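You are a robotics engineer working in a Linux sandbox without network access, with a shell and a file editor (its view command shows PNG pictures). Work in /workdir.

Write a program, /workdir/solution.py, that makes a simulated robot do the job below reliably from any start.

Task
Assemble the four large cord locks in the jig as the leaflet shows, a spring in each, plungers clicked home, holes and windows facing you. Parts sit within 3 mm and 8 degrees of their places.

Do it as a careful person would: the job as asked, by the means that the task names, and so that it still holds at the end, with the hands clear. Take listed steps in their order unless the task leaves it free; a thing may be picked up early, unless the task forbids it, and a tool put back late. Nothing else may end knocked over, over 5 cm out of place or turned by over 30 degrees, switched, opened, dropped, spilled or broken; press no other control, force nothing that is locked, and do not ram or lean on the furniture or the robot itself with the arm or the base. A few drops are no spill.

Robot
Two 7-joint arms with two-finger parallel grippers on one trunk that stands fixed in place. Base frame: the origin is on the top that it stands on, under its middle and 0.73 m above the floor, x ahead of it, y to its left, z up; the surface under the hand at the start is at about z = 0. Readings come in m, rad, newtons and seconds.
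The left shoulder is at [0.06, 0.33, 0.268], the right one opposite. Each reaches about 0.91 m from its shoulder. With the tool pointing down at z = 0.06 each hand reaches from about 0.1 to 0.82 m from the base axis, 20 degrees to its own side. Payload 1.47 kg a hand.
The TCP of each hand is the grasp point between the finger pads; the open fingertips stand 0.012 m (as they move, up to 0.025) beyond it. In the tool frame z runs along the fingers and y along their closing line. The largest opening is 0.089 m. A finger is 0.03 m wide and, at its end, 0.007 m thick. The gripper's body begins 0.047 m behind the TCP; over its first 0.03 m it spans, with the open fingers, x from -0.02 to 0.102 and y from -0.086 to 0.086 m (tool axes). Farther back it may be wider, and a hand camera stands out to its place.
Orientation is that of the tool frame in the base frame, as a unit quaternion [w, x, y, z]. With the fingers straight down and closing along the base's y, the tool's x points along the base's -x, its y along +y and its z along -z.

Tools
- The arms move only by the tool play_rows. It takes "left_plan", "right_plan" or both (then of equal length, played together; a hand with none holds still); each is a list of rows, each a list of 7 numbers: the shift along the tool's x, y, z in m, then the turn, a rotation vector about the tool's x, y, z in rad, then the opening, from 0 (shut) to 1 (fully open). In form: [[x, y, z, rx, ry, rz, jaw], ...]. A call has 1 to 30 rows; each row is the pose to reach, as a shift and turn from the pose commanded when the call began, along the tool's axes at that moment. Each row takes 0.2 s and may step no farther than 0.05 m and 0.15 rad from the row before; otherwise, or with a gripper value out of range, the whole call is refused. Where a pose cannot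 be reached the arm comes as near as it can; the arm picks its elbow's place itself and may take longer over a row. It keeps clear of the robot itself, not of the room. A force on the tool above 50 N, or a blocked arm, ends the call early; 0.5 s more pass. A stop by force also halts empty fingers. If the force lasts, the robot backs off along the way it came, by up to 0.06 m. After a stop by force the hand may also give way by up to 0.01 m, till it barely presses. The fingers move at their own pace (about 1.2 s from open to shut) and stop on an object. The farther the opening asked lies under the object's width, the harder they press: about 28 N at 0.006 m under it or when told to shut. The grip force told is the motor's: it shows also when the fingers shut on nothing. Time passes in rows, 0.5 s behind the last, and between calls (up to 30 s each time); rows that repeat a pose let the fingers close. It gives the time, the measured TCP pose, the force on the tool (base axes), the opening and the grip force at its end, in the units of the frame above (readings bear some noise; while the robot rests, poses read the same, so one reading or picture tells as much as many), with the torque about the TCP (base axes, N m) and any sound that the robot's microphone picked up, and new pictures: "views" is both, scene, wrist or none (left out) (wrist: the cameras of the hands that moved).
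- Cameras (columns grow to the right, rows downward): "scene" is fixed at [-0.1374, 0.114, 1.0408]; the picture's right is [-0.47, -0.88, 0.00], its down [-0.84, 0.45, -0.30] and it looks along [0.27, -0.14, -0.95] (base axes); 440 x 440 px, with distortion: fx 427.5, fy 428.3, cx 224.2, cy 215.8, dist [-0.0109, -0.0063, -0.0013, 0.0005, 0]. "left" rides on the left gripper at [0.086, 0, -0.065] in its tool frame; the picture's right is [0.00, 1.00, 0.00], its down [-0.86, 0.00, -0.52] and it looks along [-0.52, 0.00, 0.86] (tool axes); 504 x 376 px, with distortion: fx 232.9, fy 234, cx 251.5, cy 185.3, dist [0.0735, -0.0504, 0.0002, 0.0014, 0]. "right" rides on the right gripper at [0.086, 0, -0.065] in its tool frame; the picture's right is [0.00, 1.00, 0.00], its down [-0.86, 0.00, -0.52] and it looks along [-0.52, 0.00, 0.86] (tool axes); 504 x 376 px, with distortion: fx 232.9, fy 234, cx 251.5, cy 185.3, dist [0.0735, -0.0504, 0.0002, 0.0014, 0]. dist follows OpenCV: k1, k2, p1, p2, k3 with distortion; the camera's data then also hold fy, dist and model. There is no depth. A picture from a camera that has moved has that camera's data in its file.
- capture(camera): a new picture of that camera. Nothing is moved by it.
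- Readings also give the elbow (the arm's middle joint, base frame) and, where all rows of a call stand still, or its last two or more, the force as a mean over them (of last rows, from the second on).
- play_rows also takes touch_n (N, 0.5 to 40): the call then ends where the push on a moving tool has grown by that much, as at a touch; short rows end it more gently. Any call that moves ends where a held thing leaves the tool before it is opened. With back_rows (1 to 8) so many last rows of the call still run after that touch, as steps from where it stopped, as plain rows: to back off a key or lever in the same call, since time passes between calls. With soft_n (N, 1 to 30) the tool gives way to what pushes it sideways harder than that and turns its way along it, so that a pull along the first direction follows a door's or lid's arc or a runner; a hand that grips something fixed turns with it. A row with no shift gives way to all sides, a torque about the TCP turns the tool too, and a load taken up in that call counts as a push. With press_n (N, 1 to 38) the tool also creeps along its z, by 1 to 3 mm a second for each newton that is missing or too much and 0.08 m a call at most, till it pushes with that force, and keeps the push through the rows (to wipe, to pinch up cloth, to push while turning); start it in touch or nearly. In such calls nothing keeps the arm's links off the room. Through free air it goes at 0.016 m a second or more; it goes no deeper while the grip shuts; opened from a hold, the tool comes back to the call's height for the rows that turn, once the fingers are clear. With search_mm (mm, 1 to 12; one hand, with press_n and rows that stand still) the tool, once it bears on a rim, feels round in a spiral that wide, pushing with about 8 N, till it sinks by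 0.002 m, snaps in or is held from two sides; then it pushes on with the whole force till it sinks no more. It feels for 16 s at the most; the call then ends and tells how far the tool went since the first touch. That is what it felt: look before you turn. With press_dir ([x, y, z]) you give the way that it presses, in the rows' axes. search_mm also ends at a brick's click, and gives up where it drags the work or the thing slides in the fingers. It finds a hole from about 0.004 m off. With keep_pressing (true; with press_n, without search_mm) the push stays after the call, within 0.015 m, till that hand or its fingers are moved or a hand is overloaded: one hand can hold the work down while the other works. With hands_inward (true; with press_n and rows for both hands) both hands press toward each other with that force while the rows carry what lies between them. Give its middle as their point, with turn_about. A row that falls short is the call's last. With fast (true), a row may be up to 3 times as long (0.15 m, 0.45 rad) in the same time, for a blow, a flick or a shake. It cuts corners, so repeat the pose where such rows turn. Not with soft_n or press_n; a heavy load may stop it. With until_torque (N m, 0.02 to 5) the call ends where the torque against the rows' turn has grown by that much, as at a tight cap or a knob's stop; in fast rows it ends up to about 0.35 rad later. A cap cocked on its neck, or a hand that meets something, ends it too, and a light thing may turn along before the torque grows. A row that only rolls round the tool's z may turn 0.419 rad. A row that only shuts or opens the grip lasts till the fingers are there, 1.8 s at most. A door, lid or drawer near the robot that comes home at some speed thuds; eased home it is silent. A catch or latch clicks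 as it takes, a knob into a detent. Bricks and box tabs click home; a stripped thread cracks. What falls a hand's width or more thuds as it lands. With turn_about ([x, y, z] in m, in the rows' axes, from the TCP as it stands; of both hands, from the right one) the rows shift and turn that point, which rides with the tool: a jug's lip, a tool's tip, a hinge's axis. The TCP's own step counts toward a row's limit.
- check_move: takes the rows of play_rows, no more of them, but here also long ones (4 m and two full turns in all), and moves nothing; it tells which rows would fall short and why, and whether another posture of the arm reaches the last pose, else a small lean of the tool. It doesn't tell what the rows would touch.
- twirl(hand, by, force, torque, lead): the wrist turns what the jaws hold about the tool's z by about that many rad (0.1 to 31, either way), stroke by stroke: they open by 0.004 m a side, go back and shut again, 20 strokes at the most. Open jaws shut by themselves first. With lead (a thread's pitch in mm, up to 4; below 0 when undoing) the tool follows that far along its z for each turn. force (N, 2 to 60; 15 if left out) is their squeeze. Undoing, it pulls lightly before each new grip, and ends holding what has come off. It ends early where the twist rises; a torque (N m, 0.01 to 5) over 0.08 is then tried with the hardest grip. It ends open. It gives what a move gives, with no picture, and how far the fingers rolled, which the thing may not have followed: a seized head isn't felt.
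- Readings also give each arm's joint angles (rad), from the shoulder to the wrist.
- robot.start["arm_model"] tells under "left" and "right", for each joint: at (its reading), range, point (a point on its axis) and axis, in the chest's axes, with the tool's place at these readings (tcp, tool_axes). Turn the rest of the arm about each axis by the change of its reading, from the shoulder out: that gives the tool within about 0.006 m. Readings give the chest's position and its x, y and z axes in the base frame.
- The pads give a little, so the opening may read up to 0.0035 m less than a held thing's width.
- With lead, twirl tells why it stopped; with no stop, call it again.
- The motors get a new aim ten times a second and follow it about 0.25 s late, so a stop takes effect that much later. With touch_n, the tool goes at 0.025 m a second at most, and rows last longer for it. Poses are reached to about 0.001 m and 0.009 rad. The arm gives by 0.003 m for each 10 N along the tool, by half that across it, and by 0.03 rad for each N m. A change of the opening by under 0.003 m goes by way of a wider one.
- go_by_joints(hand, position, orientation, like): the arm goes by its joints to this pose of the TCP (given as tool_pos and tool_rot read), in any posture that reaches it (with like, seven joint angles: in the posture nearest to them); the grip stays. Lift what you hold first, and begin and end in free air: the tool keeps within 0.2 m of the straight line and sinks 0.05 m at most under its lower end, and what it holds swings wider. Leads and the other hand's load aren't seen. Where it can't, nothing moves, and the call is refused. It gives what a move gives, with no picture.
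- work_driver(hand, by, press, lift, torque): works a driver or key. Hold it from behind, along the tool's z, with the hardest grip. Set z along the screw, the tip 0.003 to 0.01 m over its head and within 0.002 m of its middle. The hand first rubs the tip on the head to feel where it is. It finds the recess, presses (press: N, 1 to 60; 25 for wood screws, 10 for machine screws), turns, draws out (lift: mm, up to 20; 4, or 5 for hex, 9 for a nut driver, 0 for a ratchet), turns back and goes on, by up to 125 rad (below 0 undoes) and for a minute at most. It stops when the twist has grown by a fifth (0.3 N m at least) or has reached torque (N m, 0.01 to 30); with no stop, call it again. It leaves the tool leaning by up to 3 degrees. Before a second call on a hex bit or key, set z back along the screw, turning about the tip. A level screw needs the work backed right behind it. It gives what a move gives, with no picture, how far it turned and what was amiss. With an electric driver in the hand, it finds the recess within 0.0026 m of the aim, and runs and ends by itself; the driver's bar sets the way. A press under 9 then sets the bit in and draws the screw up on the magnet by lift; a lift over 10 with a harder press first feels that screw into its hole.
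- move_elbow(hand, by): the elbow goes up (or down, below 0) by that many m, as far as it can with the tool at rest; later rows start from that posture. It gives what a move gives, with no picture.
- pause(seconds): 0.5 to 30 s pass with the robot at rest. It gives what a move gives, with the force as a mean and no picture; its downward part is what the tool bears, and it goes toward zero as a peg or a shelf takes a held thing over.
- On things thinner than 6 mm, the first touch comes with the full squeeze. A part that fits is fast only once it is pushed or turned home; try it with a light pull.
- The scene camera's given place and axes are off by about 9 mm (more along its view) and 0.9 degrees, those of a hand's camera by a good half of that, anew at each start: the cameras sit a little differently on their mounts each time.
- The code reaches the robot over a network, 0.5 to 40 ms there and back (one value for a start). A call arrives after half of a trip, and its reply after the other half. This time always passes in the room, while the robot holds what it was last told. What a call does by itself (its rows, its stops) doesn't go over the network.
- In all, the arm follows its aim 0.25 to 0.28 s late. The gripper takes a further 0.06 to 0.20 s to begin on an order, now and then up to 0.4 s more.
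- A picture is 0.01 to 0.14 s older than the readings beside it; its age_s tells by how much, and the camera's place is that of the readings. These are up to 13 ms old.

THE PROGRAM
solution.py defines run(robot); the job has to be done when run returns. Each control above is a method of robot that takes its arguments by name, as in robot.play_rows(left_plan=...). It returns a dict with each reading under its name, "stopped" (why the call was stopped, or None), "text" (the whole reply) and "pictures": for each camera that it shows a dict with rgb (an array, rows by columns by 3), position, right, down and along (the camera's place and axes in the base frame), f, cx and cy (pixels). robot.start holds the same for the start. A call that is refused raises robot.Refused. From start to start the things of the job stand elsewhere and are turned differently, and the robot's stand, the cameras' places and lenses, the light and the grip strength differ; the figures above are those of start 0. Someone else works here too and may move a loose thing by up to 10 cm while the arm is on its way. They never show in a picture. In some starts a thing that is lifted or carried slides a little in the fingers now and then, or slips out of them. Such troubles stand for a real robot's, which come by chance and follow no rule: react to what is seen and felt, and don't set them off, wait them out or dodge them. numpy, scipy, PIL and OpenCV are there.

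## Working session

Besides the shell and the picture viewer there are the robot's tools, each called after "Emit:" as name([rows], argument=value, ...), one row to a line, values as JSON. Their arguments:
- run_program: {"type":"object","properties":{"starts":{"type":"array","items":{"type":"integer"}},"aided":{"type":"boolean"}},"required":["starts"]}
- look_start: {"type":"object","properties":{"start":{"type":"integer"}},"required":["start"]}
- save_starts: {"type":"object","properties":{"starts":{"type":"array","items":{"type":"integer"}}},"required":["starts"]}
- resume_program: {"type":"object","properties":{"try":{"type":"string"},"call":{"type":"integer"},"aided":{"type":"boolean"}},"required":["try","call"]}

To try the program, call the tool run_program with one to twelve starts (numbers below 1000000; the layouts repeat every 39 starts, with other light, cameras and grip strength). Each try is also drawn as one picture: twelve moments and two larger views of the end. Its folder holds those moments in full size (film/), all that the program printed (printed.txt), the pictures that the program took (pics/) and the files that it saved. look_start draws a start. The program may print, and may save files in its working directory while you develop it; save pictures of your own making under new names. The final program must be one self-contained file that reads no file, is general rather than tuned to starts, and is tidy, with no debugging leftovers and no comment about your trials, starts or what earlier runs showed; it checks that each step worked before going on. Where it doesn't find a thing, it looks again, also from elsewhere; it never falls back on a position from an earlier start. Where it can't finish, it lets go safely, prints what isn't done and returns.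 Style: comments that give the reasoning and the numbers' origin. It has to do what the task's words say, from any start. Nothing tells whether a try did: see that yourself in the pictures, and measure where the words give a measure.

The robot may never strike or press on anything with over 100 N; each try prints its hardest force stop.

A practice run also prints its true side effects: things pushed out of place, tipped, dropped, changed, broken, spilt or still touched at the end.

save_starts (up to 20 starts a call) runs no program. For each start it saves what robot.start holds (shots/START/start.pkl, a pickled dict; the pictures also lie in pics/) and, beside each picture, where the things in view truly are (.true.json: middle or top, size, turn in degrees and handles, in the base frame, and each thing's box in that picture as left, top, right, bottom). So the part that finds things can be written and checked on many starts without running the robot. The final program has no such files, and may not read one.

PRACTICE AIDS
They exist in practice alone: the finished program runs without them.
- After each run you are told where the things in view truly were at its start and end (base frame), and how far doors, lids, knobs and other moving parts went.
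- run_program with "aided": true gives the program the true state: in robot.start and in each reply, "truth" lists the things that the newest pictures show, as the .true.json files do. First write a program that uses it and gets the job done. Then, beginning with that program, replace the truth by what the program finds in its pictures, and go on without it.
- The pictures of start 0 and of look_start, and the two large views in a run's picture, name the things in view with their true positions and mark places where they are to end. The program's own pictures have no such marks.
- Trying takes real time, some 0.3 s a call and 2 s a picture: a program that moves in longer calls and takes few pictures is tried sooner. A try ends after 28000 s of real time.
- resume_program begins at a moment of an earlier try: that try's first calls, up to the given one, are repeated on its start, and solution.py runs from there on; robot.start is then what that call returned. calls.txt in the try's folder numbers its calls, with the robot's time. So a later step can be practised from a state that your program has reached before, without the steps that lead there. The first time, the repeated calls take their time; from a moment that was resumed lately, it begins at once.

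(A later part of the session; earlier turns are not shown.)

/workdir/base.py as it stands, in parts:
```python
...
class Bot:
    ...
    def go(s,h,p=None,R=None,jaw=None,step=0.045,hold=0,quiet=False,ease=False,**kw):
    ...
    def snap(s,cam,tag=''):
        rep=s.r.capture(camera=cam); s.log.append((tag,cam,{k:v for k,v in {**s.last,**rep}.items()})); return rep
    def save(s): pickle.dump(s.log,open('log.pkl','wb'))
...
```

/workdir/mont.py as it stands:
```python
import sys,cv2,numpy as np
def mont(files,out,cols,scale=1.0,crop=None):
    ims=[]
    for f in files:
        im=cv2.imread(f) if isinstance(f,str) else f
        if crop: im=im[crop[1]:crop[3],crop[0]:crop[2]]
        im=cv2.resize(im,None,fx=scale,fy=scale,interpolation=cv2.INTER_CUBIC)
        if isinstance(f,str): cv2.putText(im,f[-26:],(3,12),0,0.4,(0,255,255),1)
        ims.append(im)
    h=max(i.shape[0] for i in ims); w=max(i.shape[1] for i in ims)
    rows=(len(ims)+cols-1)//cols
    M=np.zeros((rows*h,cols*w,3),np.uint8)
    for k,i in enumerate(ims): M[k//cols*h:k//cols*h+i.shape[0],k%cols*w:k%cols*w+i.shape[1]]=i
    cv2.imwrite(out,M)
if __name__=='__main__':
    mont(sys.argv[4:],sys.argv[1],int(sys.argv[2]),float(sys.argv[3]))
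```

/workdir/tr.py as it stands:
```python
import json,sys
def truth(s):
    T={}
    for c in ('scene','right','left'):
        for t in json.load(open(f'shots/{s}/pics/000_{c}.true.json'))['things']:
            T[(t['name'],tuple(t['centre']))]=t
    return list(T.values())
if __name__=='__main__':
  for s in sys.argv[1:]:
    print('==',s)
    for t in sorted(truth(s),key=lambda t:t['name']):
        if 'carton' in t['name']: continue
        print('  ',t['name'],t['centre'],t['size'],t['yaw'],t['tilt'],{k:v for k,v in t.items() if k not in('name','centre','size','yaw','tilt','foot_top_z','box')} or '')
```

```bash
cd /workdir; head -78 runs/006_start0/printed.txt | cut -c1-260; python3 -c "
from off import *
L=pickle.load(open('runs/006_start0/log.pkl','rb'))
I=[]
for t,c,r in L:
    im=r['pictures'][c]['rgb'][::-1,::-1,::-1]
    c=im[100:250,177:327] if t!='top' else im[240:376,177:327]
    c=cv2.resize((255*(c/255.)**0.7).astype('uint8'),(330,330),interpolation=cv2.INTER_CUBIC); cv2.putText(c,t,(3,14),0,.5,(0,255,255)); I.append(c)
mont(I,'v/a.png',6)
"
```

```text
go r [0.2505 0.1028 0.152 ] e [0.5 2.8 2. ] [-0.2  0.  -0.2] F [-0.3, 0.5, -0.9] o 0.0375 0.0 t 1.8 
fine [0.215 0.179 0.07 ] [[-0.1, -0.3, 0.1]] [ 0.2 -0.1  0.1]
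fine [0.215  0.179  0.0335] [[0.4, -0.1, -0.8], [-0.5, 0.3, 0.9], [-0.4, 0.1, -0.3], [0.5, -0.3, -0.7], [0.0, 1.0, 0.9]] [ 0.2 -0.1  0.1]
go r [0.2151 0.1799 0.0343] e [ 0.1  0.9 -0.1] [ 0.2 -0.1  0.1] F [0.3, 0.6, 0.8] o 0.0269 11.2 t 11.3 
go r [0.2143 0.18   0.0785] e [-0.7  1.  -1.5] [ 0.2 -0.1  0.1] F [-0.9, 0.1, -0.2] o 0.0269 11.1 t 13.1 
   T large lock shell [0.215, 0.18, 0.055] -106.0 0 [0.044, 0.067]
fine [0.266 0.095 0.07 ] [[-0.1, 0.2, -0.5], [0.7, -0.1, 0.5], [-0.7, -0.7, -0.5], [-0.2, 0.2, 0.4], [-0.3, 0.3, -0.7]] [ 0.1  0.  -0.1]
   T large lock shell [0.266, 0.095, 0.046] -90.0 0 [0.035, 0.058]
go r [0.2658 0.096  0.0498] e [-0.5  0.6 14.7] [ 0.1  0.  -0.1] F [-0.1, -0.8, 1.3] o 0.0269 10.9 t 21.9 {'stopped': 'stopped in row 12 (right hand): the force on the tool change'}
   T large lock shell [0.266, 0.096, 0.027] -90.0 0 [0.015, 0.038]
go r [0.2667 0.0957 0.0497] e [ 0.9 -0.3 -0.1] [0. 0. 0.] F [0.3, -0.2, -0.3] o 0.0335 0.0 t 23.5 
   T large lock shell [0.266, 0.096, 0.026] -90.0 1 [0.015, 0.038]
go r [0.2671 0.0948 0.0806] e [ 1.1 -0.2  0.6] [0. 0. 0.] F [0.1, 0.2, 0.3] o 0.0335 0.0 t 25.1 
   T large lock shell [0.266, 0.096, 0.026] -90.0 1 [0.015, 0.038]
go r [ 0.2118 -0.1296  0.0811] e [-0.2  0.4  1.1] [ 0.2  0.  -0.1] F [0.2, 0.1, -0.4] o 0.0194 0.1 t 27.0 
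fine [ 0.212  -0.13    0.0325] [[-0.2, 0.3, -0.1]] [ 0.1  0.  -0.1]
go r [ 0.2122 -0.1299  0.0323] e [ 0.2  0.1 -0.2] [ 0.1  0.  -0.1] F [0.2, 0.5, -0.3] o 0.007 24.4 t 30.9 
   T lock spring [0.211, -0.13, 0.007] 121.0 1 [0.0, 0.014]
go r [ 0.2127 -0.1295  0.0896] e [ 0.7  0.5 -0.4] [ 0.1  0.  -0.1] F [-0.2, 0.5, 0.7] o 0.007 24.9 t 32.7 
   T lock spring [0.212, -0.13, 0.065] 122.0 1 [0.058, 0.072]
go r [0.2674 0.0986 0.0921] e [1.4 3.6 2.1] [-0.1  0.1 -0.1] F [-0.5, 0.5, 0.0] o 0.007 24.4 t 34.5 
fine [0.266 0.095 0.075] [[-0.5, 0.1, 0.3], [0.4, -0.3, 0.0], [0.4, -0.2, 0.0], [0.4, 0.0, -1.0], [-0.4, 0.0, 0.1]] [ 0.1  0.  -0.1]
   T large lock shell [0.266, 0.096, 0.026] -90.0 1 [0.015, 0.038]
   T lock spring [0.265, 0.095, 0.05] 122.0 0 [0.043, 0.057]
go r [0.2654 0.0944 0.0624] e [ 0.1 -1.  11.7] [ 0.1  0.  -0.2] F [0.6, 0.6, 0.8] o 0.007 24.8 t 42.2 {'stopped': 'stopped in row 9 (right hand): the force on the tool changed'}
   T large lock shell [0.266, 0.096, 0.026] -90.0 0 [0.015, 0.037]
   T lock spring [0.264, 0.095, 0.037] 122.0 0 [0.03, 0.044]
go r [0.2656 0.0953 0.0626] e [0.2 0.9 0.2] [0. 0. 0.] F [-0.1, 0.9, 0.8] o 0.0121 0.1 t 44.0 
   T large lock shell [0.266, 0.096, 0.026] -90.0 0 [0.015, 0.037]
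   T lock spring [0.266, 0.096, 0.024] 136.0 0 [0.017, 0.031]
go r [0.2668 0.0952 0.0896] e [ 0.8  0.2 -0.4] [0. 0. 0.] F [-0.2, -0.4, -0.3] o 0.0121 0.1 t 45.6 
go r [0.3534 0.0958 0.0694] e [ 1.4  0.8 -0.6] [-0.2 -0.1  0.5] F [0.4, 0.1, 0.0] o 0.0121 0.0 t 47.4 
   T large lock shell [0.266, 0.096, 0.026] -90.0 0 [0.015, 0.037]
   T lock spring [0.266, 0.096, 0.024] 136.0 0 [0.017, 0.031]
go r [ 0.3517 -0.0446  0.0908] e [0.7 1.4 0.8] [-0.1 -0.1  0.3] F [-0.7, -0.5, 0.2] o 0.024 0.1 t 50.2 
fine [ 0.351  -0.046   0.0365] [[2.0, 0.4, 0.5], [-0.5, -0.2, -0.6], [-0.4, -0.3, -0.6], [0.4, 1.4, 0.4], [-0.6, -0.4, 0.3]] [-0.1 -0.1  0.3]
go r [ 0.3505 -0.0465  0.0368] e [ 1.   0.8 -0. ] [-0.1 -0.1  0.3] F [0.4, -0.9, 1.1] o 0.0145 16.2 t 57.7 
   T large lock plunger [0.35, -0.045, 0.01] 6.0 0 [0.0, 0.019]
go r [ 0.3522 -0.0452  0.1001] e [1.2 0.8 0.1] [-0.1 -0.1  0.3] F [0.4, 0.4, 0.9] o 0.0145 15.9 t 59.5 
   T large lock plunger [0.352, -0.044, 0.073] 6.0 0 [0.063, 0.082]
go r [0.2674 0.0969 0.1007] e [1.4 1.9 0.7] [-0.2  0.1  0.3] F [0.2, -0.1, -0.3] o 0.0145 15.5 t 62.4 
fine [0.266 0.095 0.08 ] [[1.2, -0.1, -0.2], [0.4, 0.0, -0.4], [-0.5, 0.5, 0.9], [0.4, 0.0, -0.5], [-1.4, -0.4, -0.3]] [-0.2  0.1  0.2]
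   T large lock shell [0.266, 0.096, 0.026] -90.0 0 [0.015, 0.037]
   T lock spring [0.266, 0.096, 0.024] 136.0 0 [0.017, 0.031]
   T large lock plunger [0.264, 0.095, 0.052] 90.0 0 [0.043, 0.062]
go r [0.2651 0.095  0.0783] e [ 0.6  0.4 -0.4] [-0.2  0.1  0.2] F [0.6, -1.1, -0.4] o 0.0145 15.9 t 68.9 
go r [0.265  0.0948 0.0763] e [ 0.5  0.2 -0.9] [-0.2  0.1  0.2] F [0.2, -0.4, 0.4] o 0.0145 15.9 t 70.1 
go r [0.2647 0.0949 0.0752] e [ 0.2  0.3 -0.5] [-0.2  0.1  0.2] F [0.0, 0.7, 0.2] o 0.0145 15.6 t 71.2 
go r [0.2654 0.0953 0.0738] e [ 0.9  0.7 -0.4] [-0.2  0.1  0.2] F [-0.5, -0.8, -1.4] o 0.0145 15.8 t 72.4 
go r [0.2653 0.0954 0.0727] e [0.8 0.8 0. ] [-0.2  0.1  0.2] F [-0.8, 0.0, -0.1] o 0.0145 15.8 t 73.5 
go r [0.265  0.0953 0.0706] e [ 0.5  0.7 -0.6] [-0.2  0.1  0.2] F [0.0, 1.2, 0.5] o 0.0145 15.7 t 74.7 
go r [0.2649 0.0954 0.0685] e [ 0.4  0.8 -1.2] [-0.2  0.1  0.2] F [0.2, -0.8, -0.1] o 0.0145 15.5 t 75.8 
go r [0.2644 0.0944 0.0677] e [-0.1 -0.2 -0.5] [-0.2  0.1  0.2] F [0.2, 1.0, -0.2] o 0.0145 16.6 t 77.0 
go r [0.2648 0.0954 0.066 ] e [ 0.3  0.8 -0.7] [-0.2  0.1  0.2] F [-0.4, -0.3, 0.0] o 0.0145 16.3 t 78.1 
go r [0.2651 0.0955 0.0653] e [0.6 0.9 0.1] [-0.2  0.1  0.2] F [-0.2, -0.7, 0.8] o 0.0145 16.3 t 79.3 
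go r [0.2649 0.0952 0.0651] e [0.4 0.6 1.4] [-0.1  0.1  0.2] F [0.1, 0.0, 3.6] o 0.0145 16.2 t 80.4 
go r [0.2651 0.0956 0.0641] e [0.6 1.  1.9] [-0.2  0.1  0.2] F [0.3, -0.7, 4.7] o 0.0145 15.8 t 81.6 {'heard': 'snap'}
go r [0.2653 0.0958 0.064 ] e [0.8 1.2 3.3] [-0.1  0.   0.2] F [0.2, -0.6, 7.9] o 0.0145 15.8 t 82.7 
go r [0.2659 0.0963 0.064 ] e [1.4 1.7 4.8] [0.  0.  0.2] F [-0.1, -1.0, 9.0] o 0.0145 15.5 t 83.9 
go r [0.2662 0.0964 0.0639] e [1.7 1.8 6.2] [0.1 0.  0.2] F [-0.6, -1.7, 12.0] o 0.0145 16.6 t 85.0 
go r [0.2666 0.0965 0.0638] e [2.1 1.9 7.6] [ 0.1 -0.1  0.2] F [-1.0, -2.0, 14.8] o 0.0145 15.6 t 86.1 
   T large lock shell [0.265, 0.096, 0.026] -90.0 1 [0.014, 0.037]
   T large lock plunger [0.265, 0.096, 0.036] 90.0 2 [0.027, 0.046]
go r [0.2664 0.0962 0.0642] e [1.9 1.6 8. ] [ 0.1 -0.1  0.2] F [0.0, 0.5, -0.1] o 0.0204 0.0 t 88.6 
   T large lock shell [0.265, 0.096, 0.026] -90.0 0 [0.015, 0.037]
   T large lock plunger [0.265, 0.096, 0.037] 90.0 0 [0.027, 0.046]
go r [0.2668 0.0963 0.0896] e [ 0.8  1.3 -0.4] [-0.2  0.1  0.2] F [0.2, 0.0, -0.5] o 0.0204 0.2 t 90.2 
   T large lock shell [0.265, 0.096, 0.026] -90.0 0 [0.015, 0.037]
   T large lock plunger [0.265, 0.096, 0.037] 90.0 0 [0.027, 0.046]
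go r [0.2665 0.0961 0.0771] e [ 0.5  1.1 -0.9] [-0.2  0.1  0.2] F [0.3, -0.1, -0.1] o 0.0 21.4 t 91.8 
go r [0.2665 0.0958 0.0762] e [ 0.5  0.8 -0.3] [-0.2  0.1  0.2] F [0.1, 1.1, 0.2] o 0.0 21.2 t 92.9 
go r [0.2667 0.0959 0.075 ] e [0.7 0.9 0. ] [-0.2  0.1  0.2] F [-0.2, 0.0, 0.7] o 0.0 20.6 t 94.0 
go r [0.2679 0.0965 0.0731] e [ 1.9  1.5 -0.4] [-0.2  0.1  0.2] F [0.7, 0.2, -0.5] o 0.0 21.2 t 95.2 
go r [0.2666 0.096  0.0721] e [0.6 1.  0.1] [-0.2  0.1  0.2] F [0.3, 0.4, 0.9] o 0.0 21.4 t 96.3 
go r [0.2666 0.096  0.0707] e [0.6 1.  0.2] [-0.2  0.1  0.2] F [0.2, 0.9, 0.3] o 0.0 22.3 t 97.5 
go r [0.2666 0.096  0.0705] e [0.6 1.  1.5] [-0.1  0.   0.2] F [0.8, -0.1, 3.7] o 0.0 22.5 t 98.6 
go r [0.267  0.0968 0.0702] e [1.  1.8 2.7] [-0.1  0.   0.2] F [-0.1, -0.6, 7.9] o 0.0 21.9 t 99.8 
go r [0.267  0.0973 0.0702] e [1.  2.3 4.2] [-0.1 -0.1  0.2] F [0.0, -1.9, 9.3] o 0.0 22.1 t 100.9 
```

View /workdir/v/a.png

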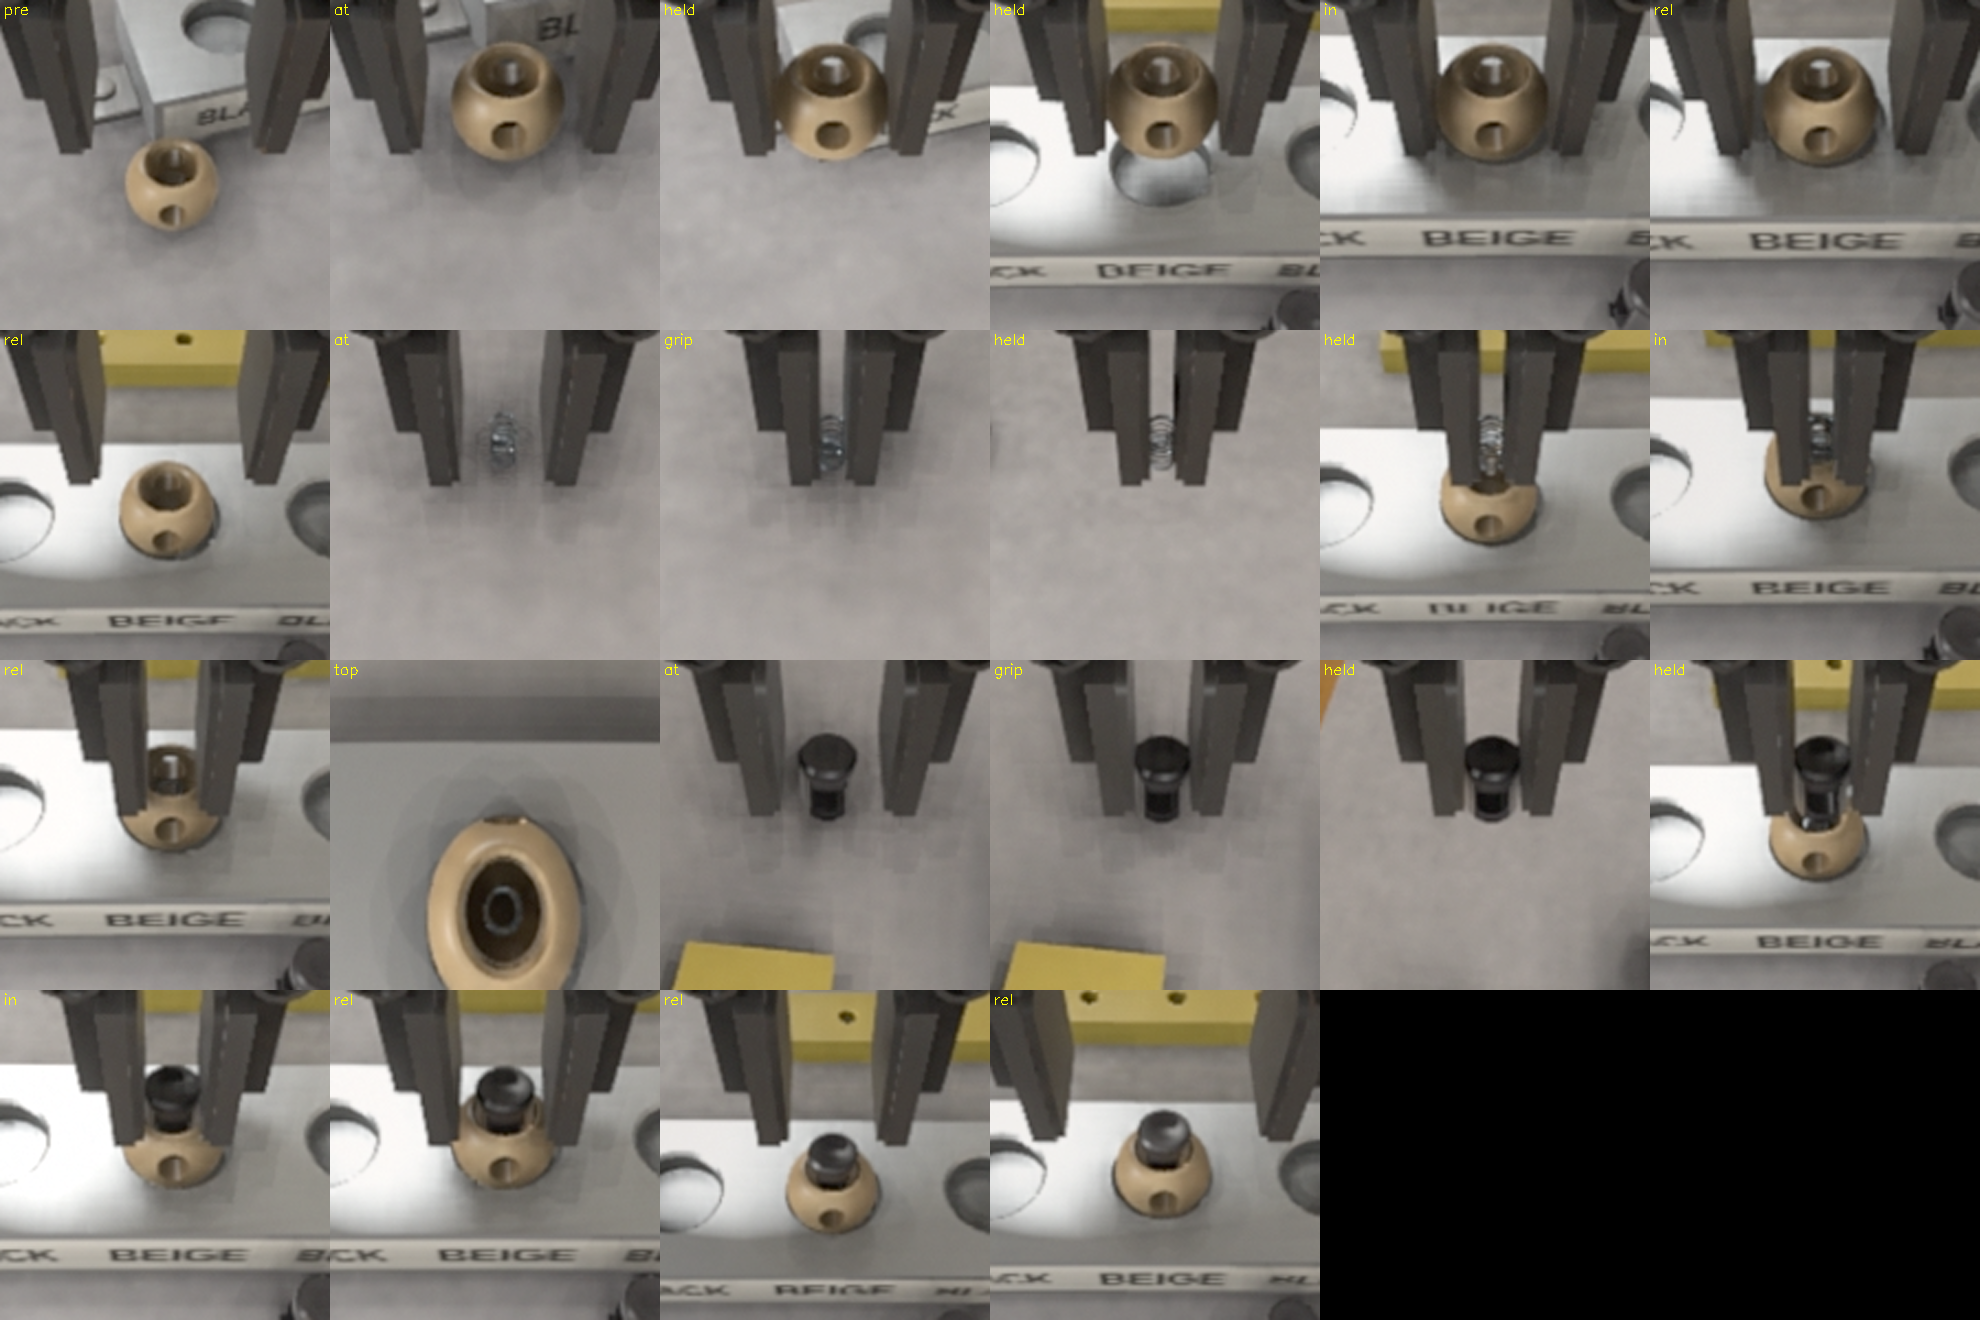

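```bash
cd /workdir
cat > ex.py <<'E'
def run(robot):
    b=Bot(robot); O=0.0888
    def chk(h,pts,tag):
        p0,R0=b.cmd[h]; rows=[]
        for p,y in pts: rows.append([*map(float,R0.T@(np.array(p)-p0)),0,0,float(-np.radians(y)),0.4])
        t=time.time(); r=robot.check_move(**{h+'_plan':rows}); print('--',tag,round(time.time()-t,2),{k:v for k,v in r.items() if k not in('text','truth')}); 
    chk('right',[([0.26,0.07,0.1],0),([0.26,0.07,0.05],0)],'ok')
    chk('right',[([0.26,0.07,0.1],0),([0.26,0.07,0.1],60),([0.26,0.07,0.1],90),([0.26,0.07,0.1],120)],'yaw+')
    chk('right',[([0.26,0.07,0.1],0)]+[([0.26,0.07,0.1],-y) for y in range(60,361,60)],'yaw-')
    chk('right',[([0.26,0.07,0.1],0),([0.4,0.4,0.1],0),([0.4,0.4,0.03],0)],'far')
    for y in(0,-90,-180,-270):
        chk('right',[([0.26,-0.1,0.1],y/2),([0.2,-0.15,0.1],y),([0.128,-0.235,0.1],y),([0.128,-0.235,0.035],y)],'near base %d'%y)
    for y in(0,-90,-180,-270):
        chk('right',[([0.26,0.0,0.1],y/2),([0.2,0.07,0.1],y),([0.104,0.074,0.1],y),([0.104,0.074,0.035],y)],'pole %d'%y)
    for y in(0,-90,-180,-270):
        chk('right',[([0.26,0.0,0.1],y/2),([0.2,0.1,0.1],y),([0.123,0.195,0.1],y),([0.123,0.195,0.035],y)],'left base %d'%y)
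    for h in('left','right'):
        for j in(1,0.5,0.16,0):
            b.go(h,jaw=j,hold=5,quiet=True); b.snap(h,'fing')
    b.save()
E
cat base.py ex.py > solution.py
```

```text
(no output)
```

Emit:
run_program(starts=[0])

```text
start 0: the program ran to its end; ended at 18 s after 32 calls; force stops 0; side effects: none; picture: runs/007_start0/film.png
truly, at the start (base frame, m): large lock shell middle [0.104, 0.074, 0.011], turned 163.0 degrees; large lock shell middle [0.387, 0.218, 0.011], turned 64.0 degrees; large lock shell middle [0.123, 0.195, 0.011], turned 102.0 degrees; large lock shell middle [0.215, 0.179, 0.011], turned -106.0 degrees; lock spring middle [0.212, -0.13, 0.007], turned 121.0 degrees; large lock plunger middle [0.351, -0.046, 0.01], turned 6.0 degrees; large lock plunger middle [0.128, -0.235, 0.01], turned -15.0 degrees; large lock plunger middle [0.222, 0.06, 0.01], turned -4.0 degrees; large lock plunger middle [0.467, -0.182, 0.01], turned 71.0 degrees; stock carton middle [0.585, 0.353, 0.147], turned -85.0 degrees; stock carton middle [0.585, 0.347, 0.105], turned -89.0 degrees; stock carton middle [0.585, 0.353, 0.063], turned -93.0 degrees; cord lock leaflet middle [0.55, 0.067, 0.133], turned -88.0 degrees; spring block middle [0.36, 0.07, 0.006], turned -90.0 degrees; stock carton middle [0.585, 0.347, 0.021], turned -88.0 degrees; cord spool middle [0.575, -0.2, 0.038], turned -160.0 degrees
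truly, at the end (base frame, m): large lock shell middle [0.104, 0.074, 0.011], turned 163.0 degrees; large lock shell middle [0.387, 0.218, 0.011], turned 64.0 degrees; large lock shell middle [0.123, 0.195, 0.011], turned 102.0 degrees; large lock shell middle [0.215, 0.179, 0.011], turned -106.0 degrees; lock spring middle [0.212, -0.13, 0.007], turned 121.0 degrees; large lock plunger middle [0.351, -0.046, 0.01], turned 6.0 degrees; large lock plunger middle [0.128, -0.235, 0.01], turned -15.0 degrees; large lock plunger middle [0.222, 0.06, 0.01], turned -4.0 degrees; large lock plunger middle [0.467, -0.182, 0.01], turned 71.0 degrees; stock carton middle [0.585, 0.353, 0.147], turned -85.0 degrees; stock carton middle [0.585, 0.347, 0.105], turned -89.0 degrees; stock carton middle [0.585, 0.353, 0.063], turned -93.0 degrees; cord lock leaflet middle [0.55, 0.067, 0.133], turned -88.0 degrees; spring block middle [0.36, 0.07, 0.006], turned -90.0 degrees; stock carton middle [0.585, 0.347, 0.021], turned -88.0 degrees; cord spool middle [0.575, -0.2, 0.038], turned -160.0 degrees
 joint 2, 4 at its end (1 is at the shoulder); short by 0.024 m and 0.0 rad; no clear posture reaches the last pose from here)', 'pictures': {}}
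-- near base -90 0.78 {'stopped': None, 'right hand would fall short': 'row 3, 4 (row 3: joint 2, 4 at its end (1 is at the shoulder); short by 0.023 m and 0.0 rad; no clear posture reaches the last pose from here; it does with the tool turned by [0.0, 0.262, 0.0] rad about the base axes)', 'pictures': {}}
-- near base -180 1.15 {'stopped': None, 'right hand would fall short': 'row 3, 4 (row 3: joint 2, 4 at its end (1 is at the shoulder); short by 0.022 m and 0.0 rad; no clear posture reaches the last pose from here)', 'pictures': {}}
-- near base -270 1.49 {'stopped': None, 'right hand would fall short': 'row 3, 4 (row 3: joint 4, 7 at its end (1 is at the shoulder); short by 0.045 m and 0.0 rad; no clear posture reaches the last pose from here; it does with the tool turned by [0.0, 0.262, 0.0] rad about the base axes)', 'pictures': {}}
-- pole 0 0.25 {'stopped': None, 'every row is in reach': '', 'pictures': {}}
-- pole -90 0.24 {'stopped': None, 'every row is in reach': '', 'pictures': {}}
-- pole -180 0.26 {'stopped': None, 'every row is in reach': '', 'pictures': {}}
-- pole -270 0.33 {'stopped': None, 'every row is in reach': '', 'pictures': {}}
-- left base 0 0.83 {'stopped': None, 'right hand would fall short': 'row 3, 4 (row 3: the arm would meet the other arm; short by 0.033 m and 0.0 rad; no clear posture reaches the last pose from here; it does with the tool turned by [0.0, 0.262, 0.0] rad about the base axes)', 'pictures': {}}
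-- left base -90 0.79 {'stopped': None, 'right hand would fall short': 'row 3, 4 (row 3: the arm would meet the other arm; short by 0.028 m and 0.0 rad; no clear posture reaches the last pose from here; it does with the tool turned by [0.0, 0.262, 0.0] rad about the base axes)', 'pictures': {}}
-- left base -180 1.34 {'stopped': None, 'right hand would fall short': 'row 3, 4 (row 3: the arm would meet the other arm; short by 0.031 m and 0.0 rad; no clear posture reaches the last pose from here; it does with the tool turned by [0.262, 0.0, 0.0] rad about the base axes)', 'pictures': {}}
-- left base -270 1.6 {'stopped': None, 'right hand would fall short': 'row 3, 4 (row 3: the arm would meet the other arm; short by 0.034 m and 0.0 rad; no clear posture reaches the last pose from here; it does with the tool turned by [0.0, -0.262, 0.0] rad about the base axes)', 'pictures': {}}
```

```bash
cd /workdir; head -5 runs/007_start0/printed.txt | cut -c1-500; cat > lay2.py <<'E'
from tr import truth
import pickle,numpy as np
BLK={11:(0.36,0.07),32:(0.41,0.12),33:(0.41,0.12)}
def jig(s):
    T=truth(s%39 if s>39 else s)
    for t in T:
        if t['name']=='spring block': a=np.radians(t['yaw']+90); return np.array(t['centre'][:2])-0.095*np.array([np.cos(a),np.sin(a)]),a
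    for t in T:
        if t['name']=='cord spool' and t['yaw']==-160: return np.array([t['centre'][0]-.215-.095,t['centre'][1]+.27]),0
    return np.array(BLK[s])-[0.095,0],0
if __name__=='__main__':
  A=[]
  for s in range(39):
    c,a=jig(s); R=np.array([[np.cos(a),np.sin(a)],[-np.sin(a),np.cos(a)]]); out=[]
    for t in truth(s):
        if 'lock ' in t['name'] and 'leaflet' not in t['name']:
            p=np.array(t['centre'][:2]); q=R@(p-c); A.append((t['name'][-5:],*q))
            dl,dr,dp=[np.linalg.norm(p-b) for b in([.06,.33],[.06,-.33],[0,0])]
            dj=np.hypot(max(abs(q[0])-.028,0),max(abs(q[1])-.108,0))-t['size'][0]/2
            if min(dl,dr)<0.2 or dp<0.13 or min(dl,dr)>0.65: out.append(f"{t['name'][-5:]}{p} L{dl:.3f} R{dr:.3f} P{dp:.2f}")
            if dj<0.006: out.append(f"{t['name'][-5:]} jiggap {dj*1000:.0f}")
    print(s,c.round(3),'; '.join(out))
  for n in('shell','unger','pring'):
    Q=np.array([a[1:] for a in A if a[0]==n]); print(n,len(Q),Q.min(0),Q.max(0))
E
python3 lay2.py
```

```text
-- ok 0.25 {'stopped': None, 'every row is in reach': '', 'pictures': {}}
-- yaw+ 0.93 {'stopped': None, 'right hand would fall short': 'row 4 (row 4: joint 7 at its end (1 is at the shoulder); short by 0.0 m and 0.192 rad; another posture of the arm reaches the last pose)', 'pictures': {}}
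-- yaw- 2.04 {'stopped': None, 'right hand would fall short': "row 7 (row 7: the arm would meet the robot's body; short by 0.0 m and 0.471 rad; another posture of the arm reaches the last pose)", 'pictures': {}}
-- far 0.87 {'stopped': None, 'right hand would fall short': 'row 2, 3 (row 2: the arm is stretched; short by 0.086 m and 0.0 rad; no clear posture reaches the last pose from here)', 'pictures': {}}
-- near base 0 0.77 {'stopped': None, 'right hand would fall short': 'row 3, 4 (row 3: joint 2, 4 at its end (1 is at the shoulder); short by 0.024 m and 0.0 rad; no clear posture reaches the last pose from here)', 'pictures': {}}
0 [0.265 0.07 ] shell[0.104 0.074] L0.260 R0.406 P0.13; shell[0.123 0.195] L0.149 R0.529 P0.23; unger[ 0.128 -0.235] L0.569 R0.117 P0.27
1 [0.315 0.12 ] shell[0.138 0.266] L0.101 R0.601 P0.30; shell[0.227 0.271] L0.177 R0.624 P0.35; shell[0.216 0.368] L0.161 R0.715 P0.43
2 [0.315 0.12 ] shell[0.175 0.318] L0.116 R0.658 P0.36; shell jiggap 4; shell[0.159 0.199] L0.164 R0.538 P0.25; unger jiggap 5
3 [0.315 0.42 ] unger jiggap 3
4 [0.315 0.42 ] unger[0.162 0.314] L0.103 R0.652 P0.35
5 [0.265 0.07 ] shell[0.108 0.072] L0.262 R0.405 P0.13; unger jiggap 3
6 [0.315 0.12 ] shell[0.232 0.28 ] L0.179 R0.634 P0.36; unger jiggap 2
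7 [0.315 0.37 ] shell[0.217 0.4  ] L0.172 R0.747 P0.46; unger[0.16  0.208] L0.158 R0.547 P0.26
8 [0.265 0.07 ] shell[0.17  0.234] L0.146 R0.575 P0.29; unger[ 0.096 -0.048] L0.380 R0.284 P0.11; unger[ 0.139 -0.22 ] L0.556 R0.135 P0.26
9 [0.315 0.22 ] unger[0.205 0.35 ] L0.146 R0.695 P0.41
10 [0.265 0.07 ] shell[0.21  0.368] L0.155 R0.714 P0.42
11 [0.265 0.07 ] shell[0.05  0.227] L0.103 R0.557 P0.23; unger[ 0.214 -0.255] L0.605 R0.171 P0.33; unger[ 0.154 -0.156] L0.495 R0.198 P0.22
12 [0.265 0.07 ] shell[0.065 0.216] L0.114 R0.546 P0.23; shell[0.08  0.133] L0.198 R0.463 P0.16; unger jiggap 4; unger jiggap 6
13 [0.215 0.47 ] unger[0.167 0.228] L0.148 R0.568 P0.28; unger[0.068 0.172] L0.158 R0.502 P0.18; unger[0.222 0.28 ] L0.170 R0.631 P0.36
14 [0.315 0.42 ] unger[0.25  0.286] L0.195 R0.645 P0.38; unger[0.209 0.208] L0.193 R0.558 P0.29
15 [0.265 0.37 ] shell[0.179 0.403] L0.140 R0.743 P0.44; shell[0.206 0.315] L0.147 R0.661 P0.38; shell[0.088 0.413] L0.088 R0.744 P0.42; pring[0.227 0.405] L0.183 R0.754 P0.46; unger[0.182 0.256] L0.143 R0.599 P0.31
16 [0.265 0.07 ] unger jiggap 1
17 [0.265 0.07 ] shell[0.201 0.239] L0.168 R0.586 P0.31; shell[0.206 0.303] L0.148 R0.650 P0.37; pring[0.203 0.191] L0.199 R0.540 P0.28; shell[0.231 0.401] L0.185 R0.751 P0.46
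18 [0.265 0.07 ] pring[0.258 0.357] L0.200 R0.715 P0.44; shell jiggap 2; unger[ 0.188 -0.2  ] L0.545 R0.182 P0.27
19 [0.265 0.07 ] shell[0.207 0.334] L0.147 R0.680 P0.39; shell[0.223 0.232] L0.190 R0.585 P0.32
20 [0.315 0.12 ] unger[0.143 0.184] L0.168 R0.521 P0.23
21 [0.265 0.32 ] pring jiggap 5; unger[0.194 0.384] L0.144 R0.726 P0.43; unger[0.203 0.312] L0.144 R0.658 P0.37
22 [ 0.428 -0.449] 
23 [0.315 0.37 ] shell jiggap 1; pring[0.254 0.354] L0.195 R0.711 P0.44; shell[0.22  0.448] L0.199 R0.794 P0.50; pring[0.17 0.2 ] L0.170 R0.541 P0.26; unger[0.226 0.295] L0.170 R0.647 P0.37
24 [0.315 0.37 ] shell[0.245 0.386] L0.193 R0.740 P0.46; unger[0.158 0.328] L0.098 R0.665 P0.36; unger jiggap 5
25 [0.265 0.42 ] shell[0.215 0.434] L0.187 R0.780 P0.48
26 [0.315 0.47 ] pring[0.197 0.296] L0.141 R0.641 P0.36; unger[0.119 0.4  ] L0.092 R0.732 P0.42; unger jiggap 1
27 [0.315 0.12 ] shell[0.209 0.246] L0.171 R0.595 P0.32
28 [0.315 0.12 ] pring jiggap 4; shell[0.188 0.21 ] L0.175 R0.555 P0.28
29 [0.315 0.12 ] shell[0.168 0.171] L0.192 R0.513 P0.24
30 [0.315 0.22 ] shell[0.235 0.418] L0.196 R0.768 P0.48; unger jiggap 3; unger[0.097 0.052] L0.280 R0.384 P0.11
31 [0.265 0.07 ] unger[ 0.103 -0.017] L0.350 R0.316 P0.10
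32 [0.315 0.12 ] unger jiggap -7
33 [0.315 0.12 ] pring[0.13  0.437] L0.128 R0.770 P0.46; unger[0.254 0.33 ] L0.194 R0.688 P0.42; unger[0.219 0.306] L0.161 R0.656 P0.38
34 [0.265 0.07 ] shell[0.206 0.2  ] L0.195 R0.550 P0.29; unger[ 0.091 -0.201] L0.532 R0.133 P0.22
35 [0.265 0.42 ] shell[0.119 0.485] L0.166 R0.817 P0.50; unger[0.21  0.329] L0.150 R0.676 P0.39
36 [0.315 0.12 ] shell jiggap 3; unger jiggap 3; unger[ 0.17  -0.229] L0.570 R0.149 P0.29
37 [0.265 0.07 ] pring[0.228 0.225] L0.198 R0.580 P0.32; pring jiggap 2; pring jiggap 3
38 [0.315 0.12 ] unger[0.121 0.014] L0.322 R0.349 P0.12; unger[0.128 0.179] L0.166 R0.514 P0.22
shell 151 [-0.21895541 -0.195     ] [0.195 0.471]
unger 156 [-0.2281478 -0.358    ] [0.202 0.21 ]
pring 75 [-0.185 -0.29 ] [0.16  0.431]
```

```bash
cd /workdir
python3 -c "
from off import *
L=pickle.load(open('runs/007_start0/log.pkl','rb'))
I=[]
for t,c,r in L[4:7]:
    im=r['pictures'][c]['rgb'][200:376,0:260,::-1] if not I else r['pictures'][c]['rgb'][200:376,120:380,::-1]
    I.append(cv2.resize((255*(im/255.)**0.5).astype('uint8'),None,fx=3.6,fy=3.6,interpolation=cv2.INTER_CUBIC))
L=pickle.load(open('runs/006_start0/log.pkl','rb'))
im=L[0][2]['pictures']['right']['rgb'][200:376,120:380,::-1]
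I.append(cv2.resize((255*(im/255.)**0.5).astype('uint8'),None,fx=3.6,fy=3.6,interpolation=cv2.INTER_CUBIC))
mont(I,'v/a.png',2)
"
```

```text
(no output)
```

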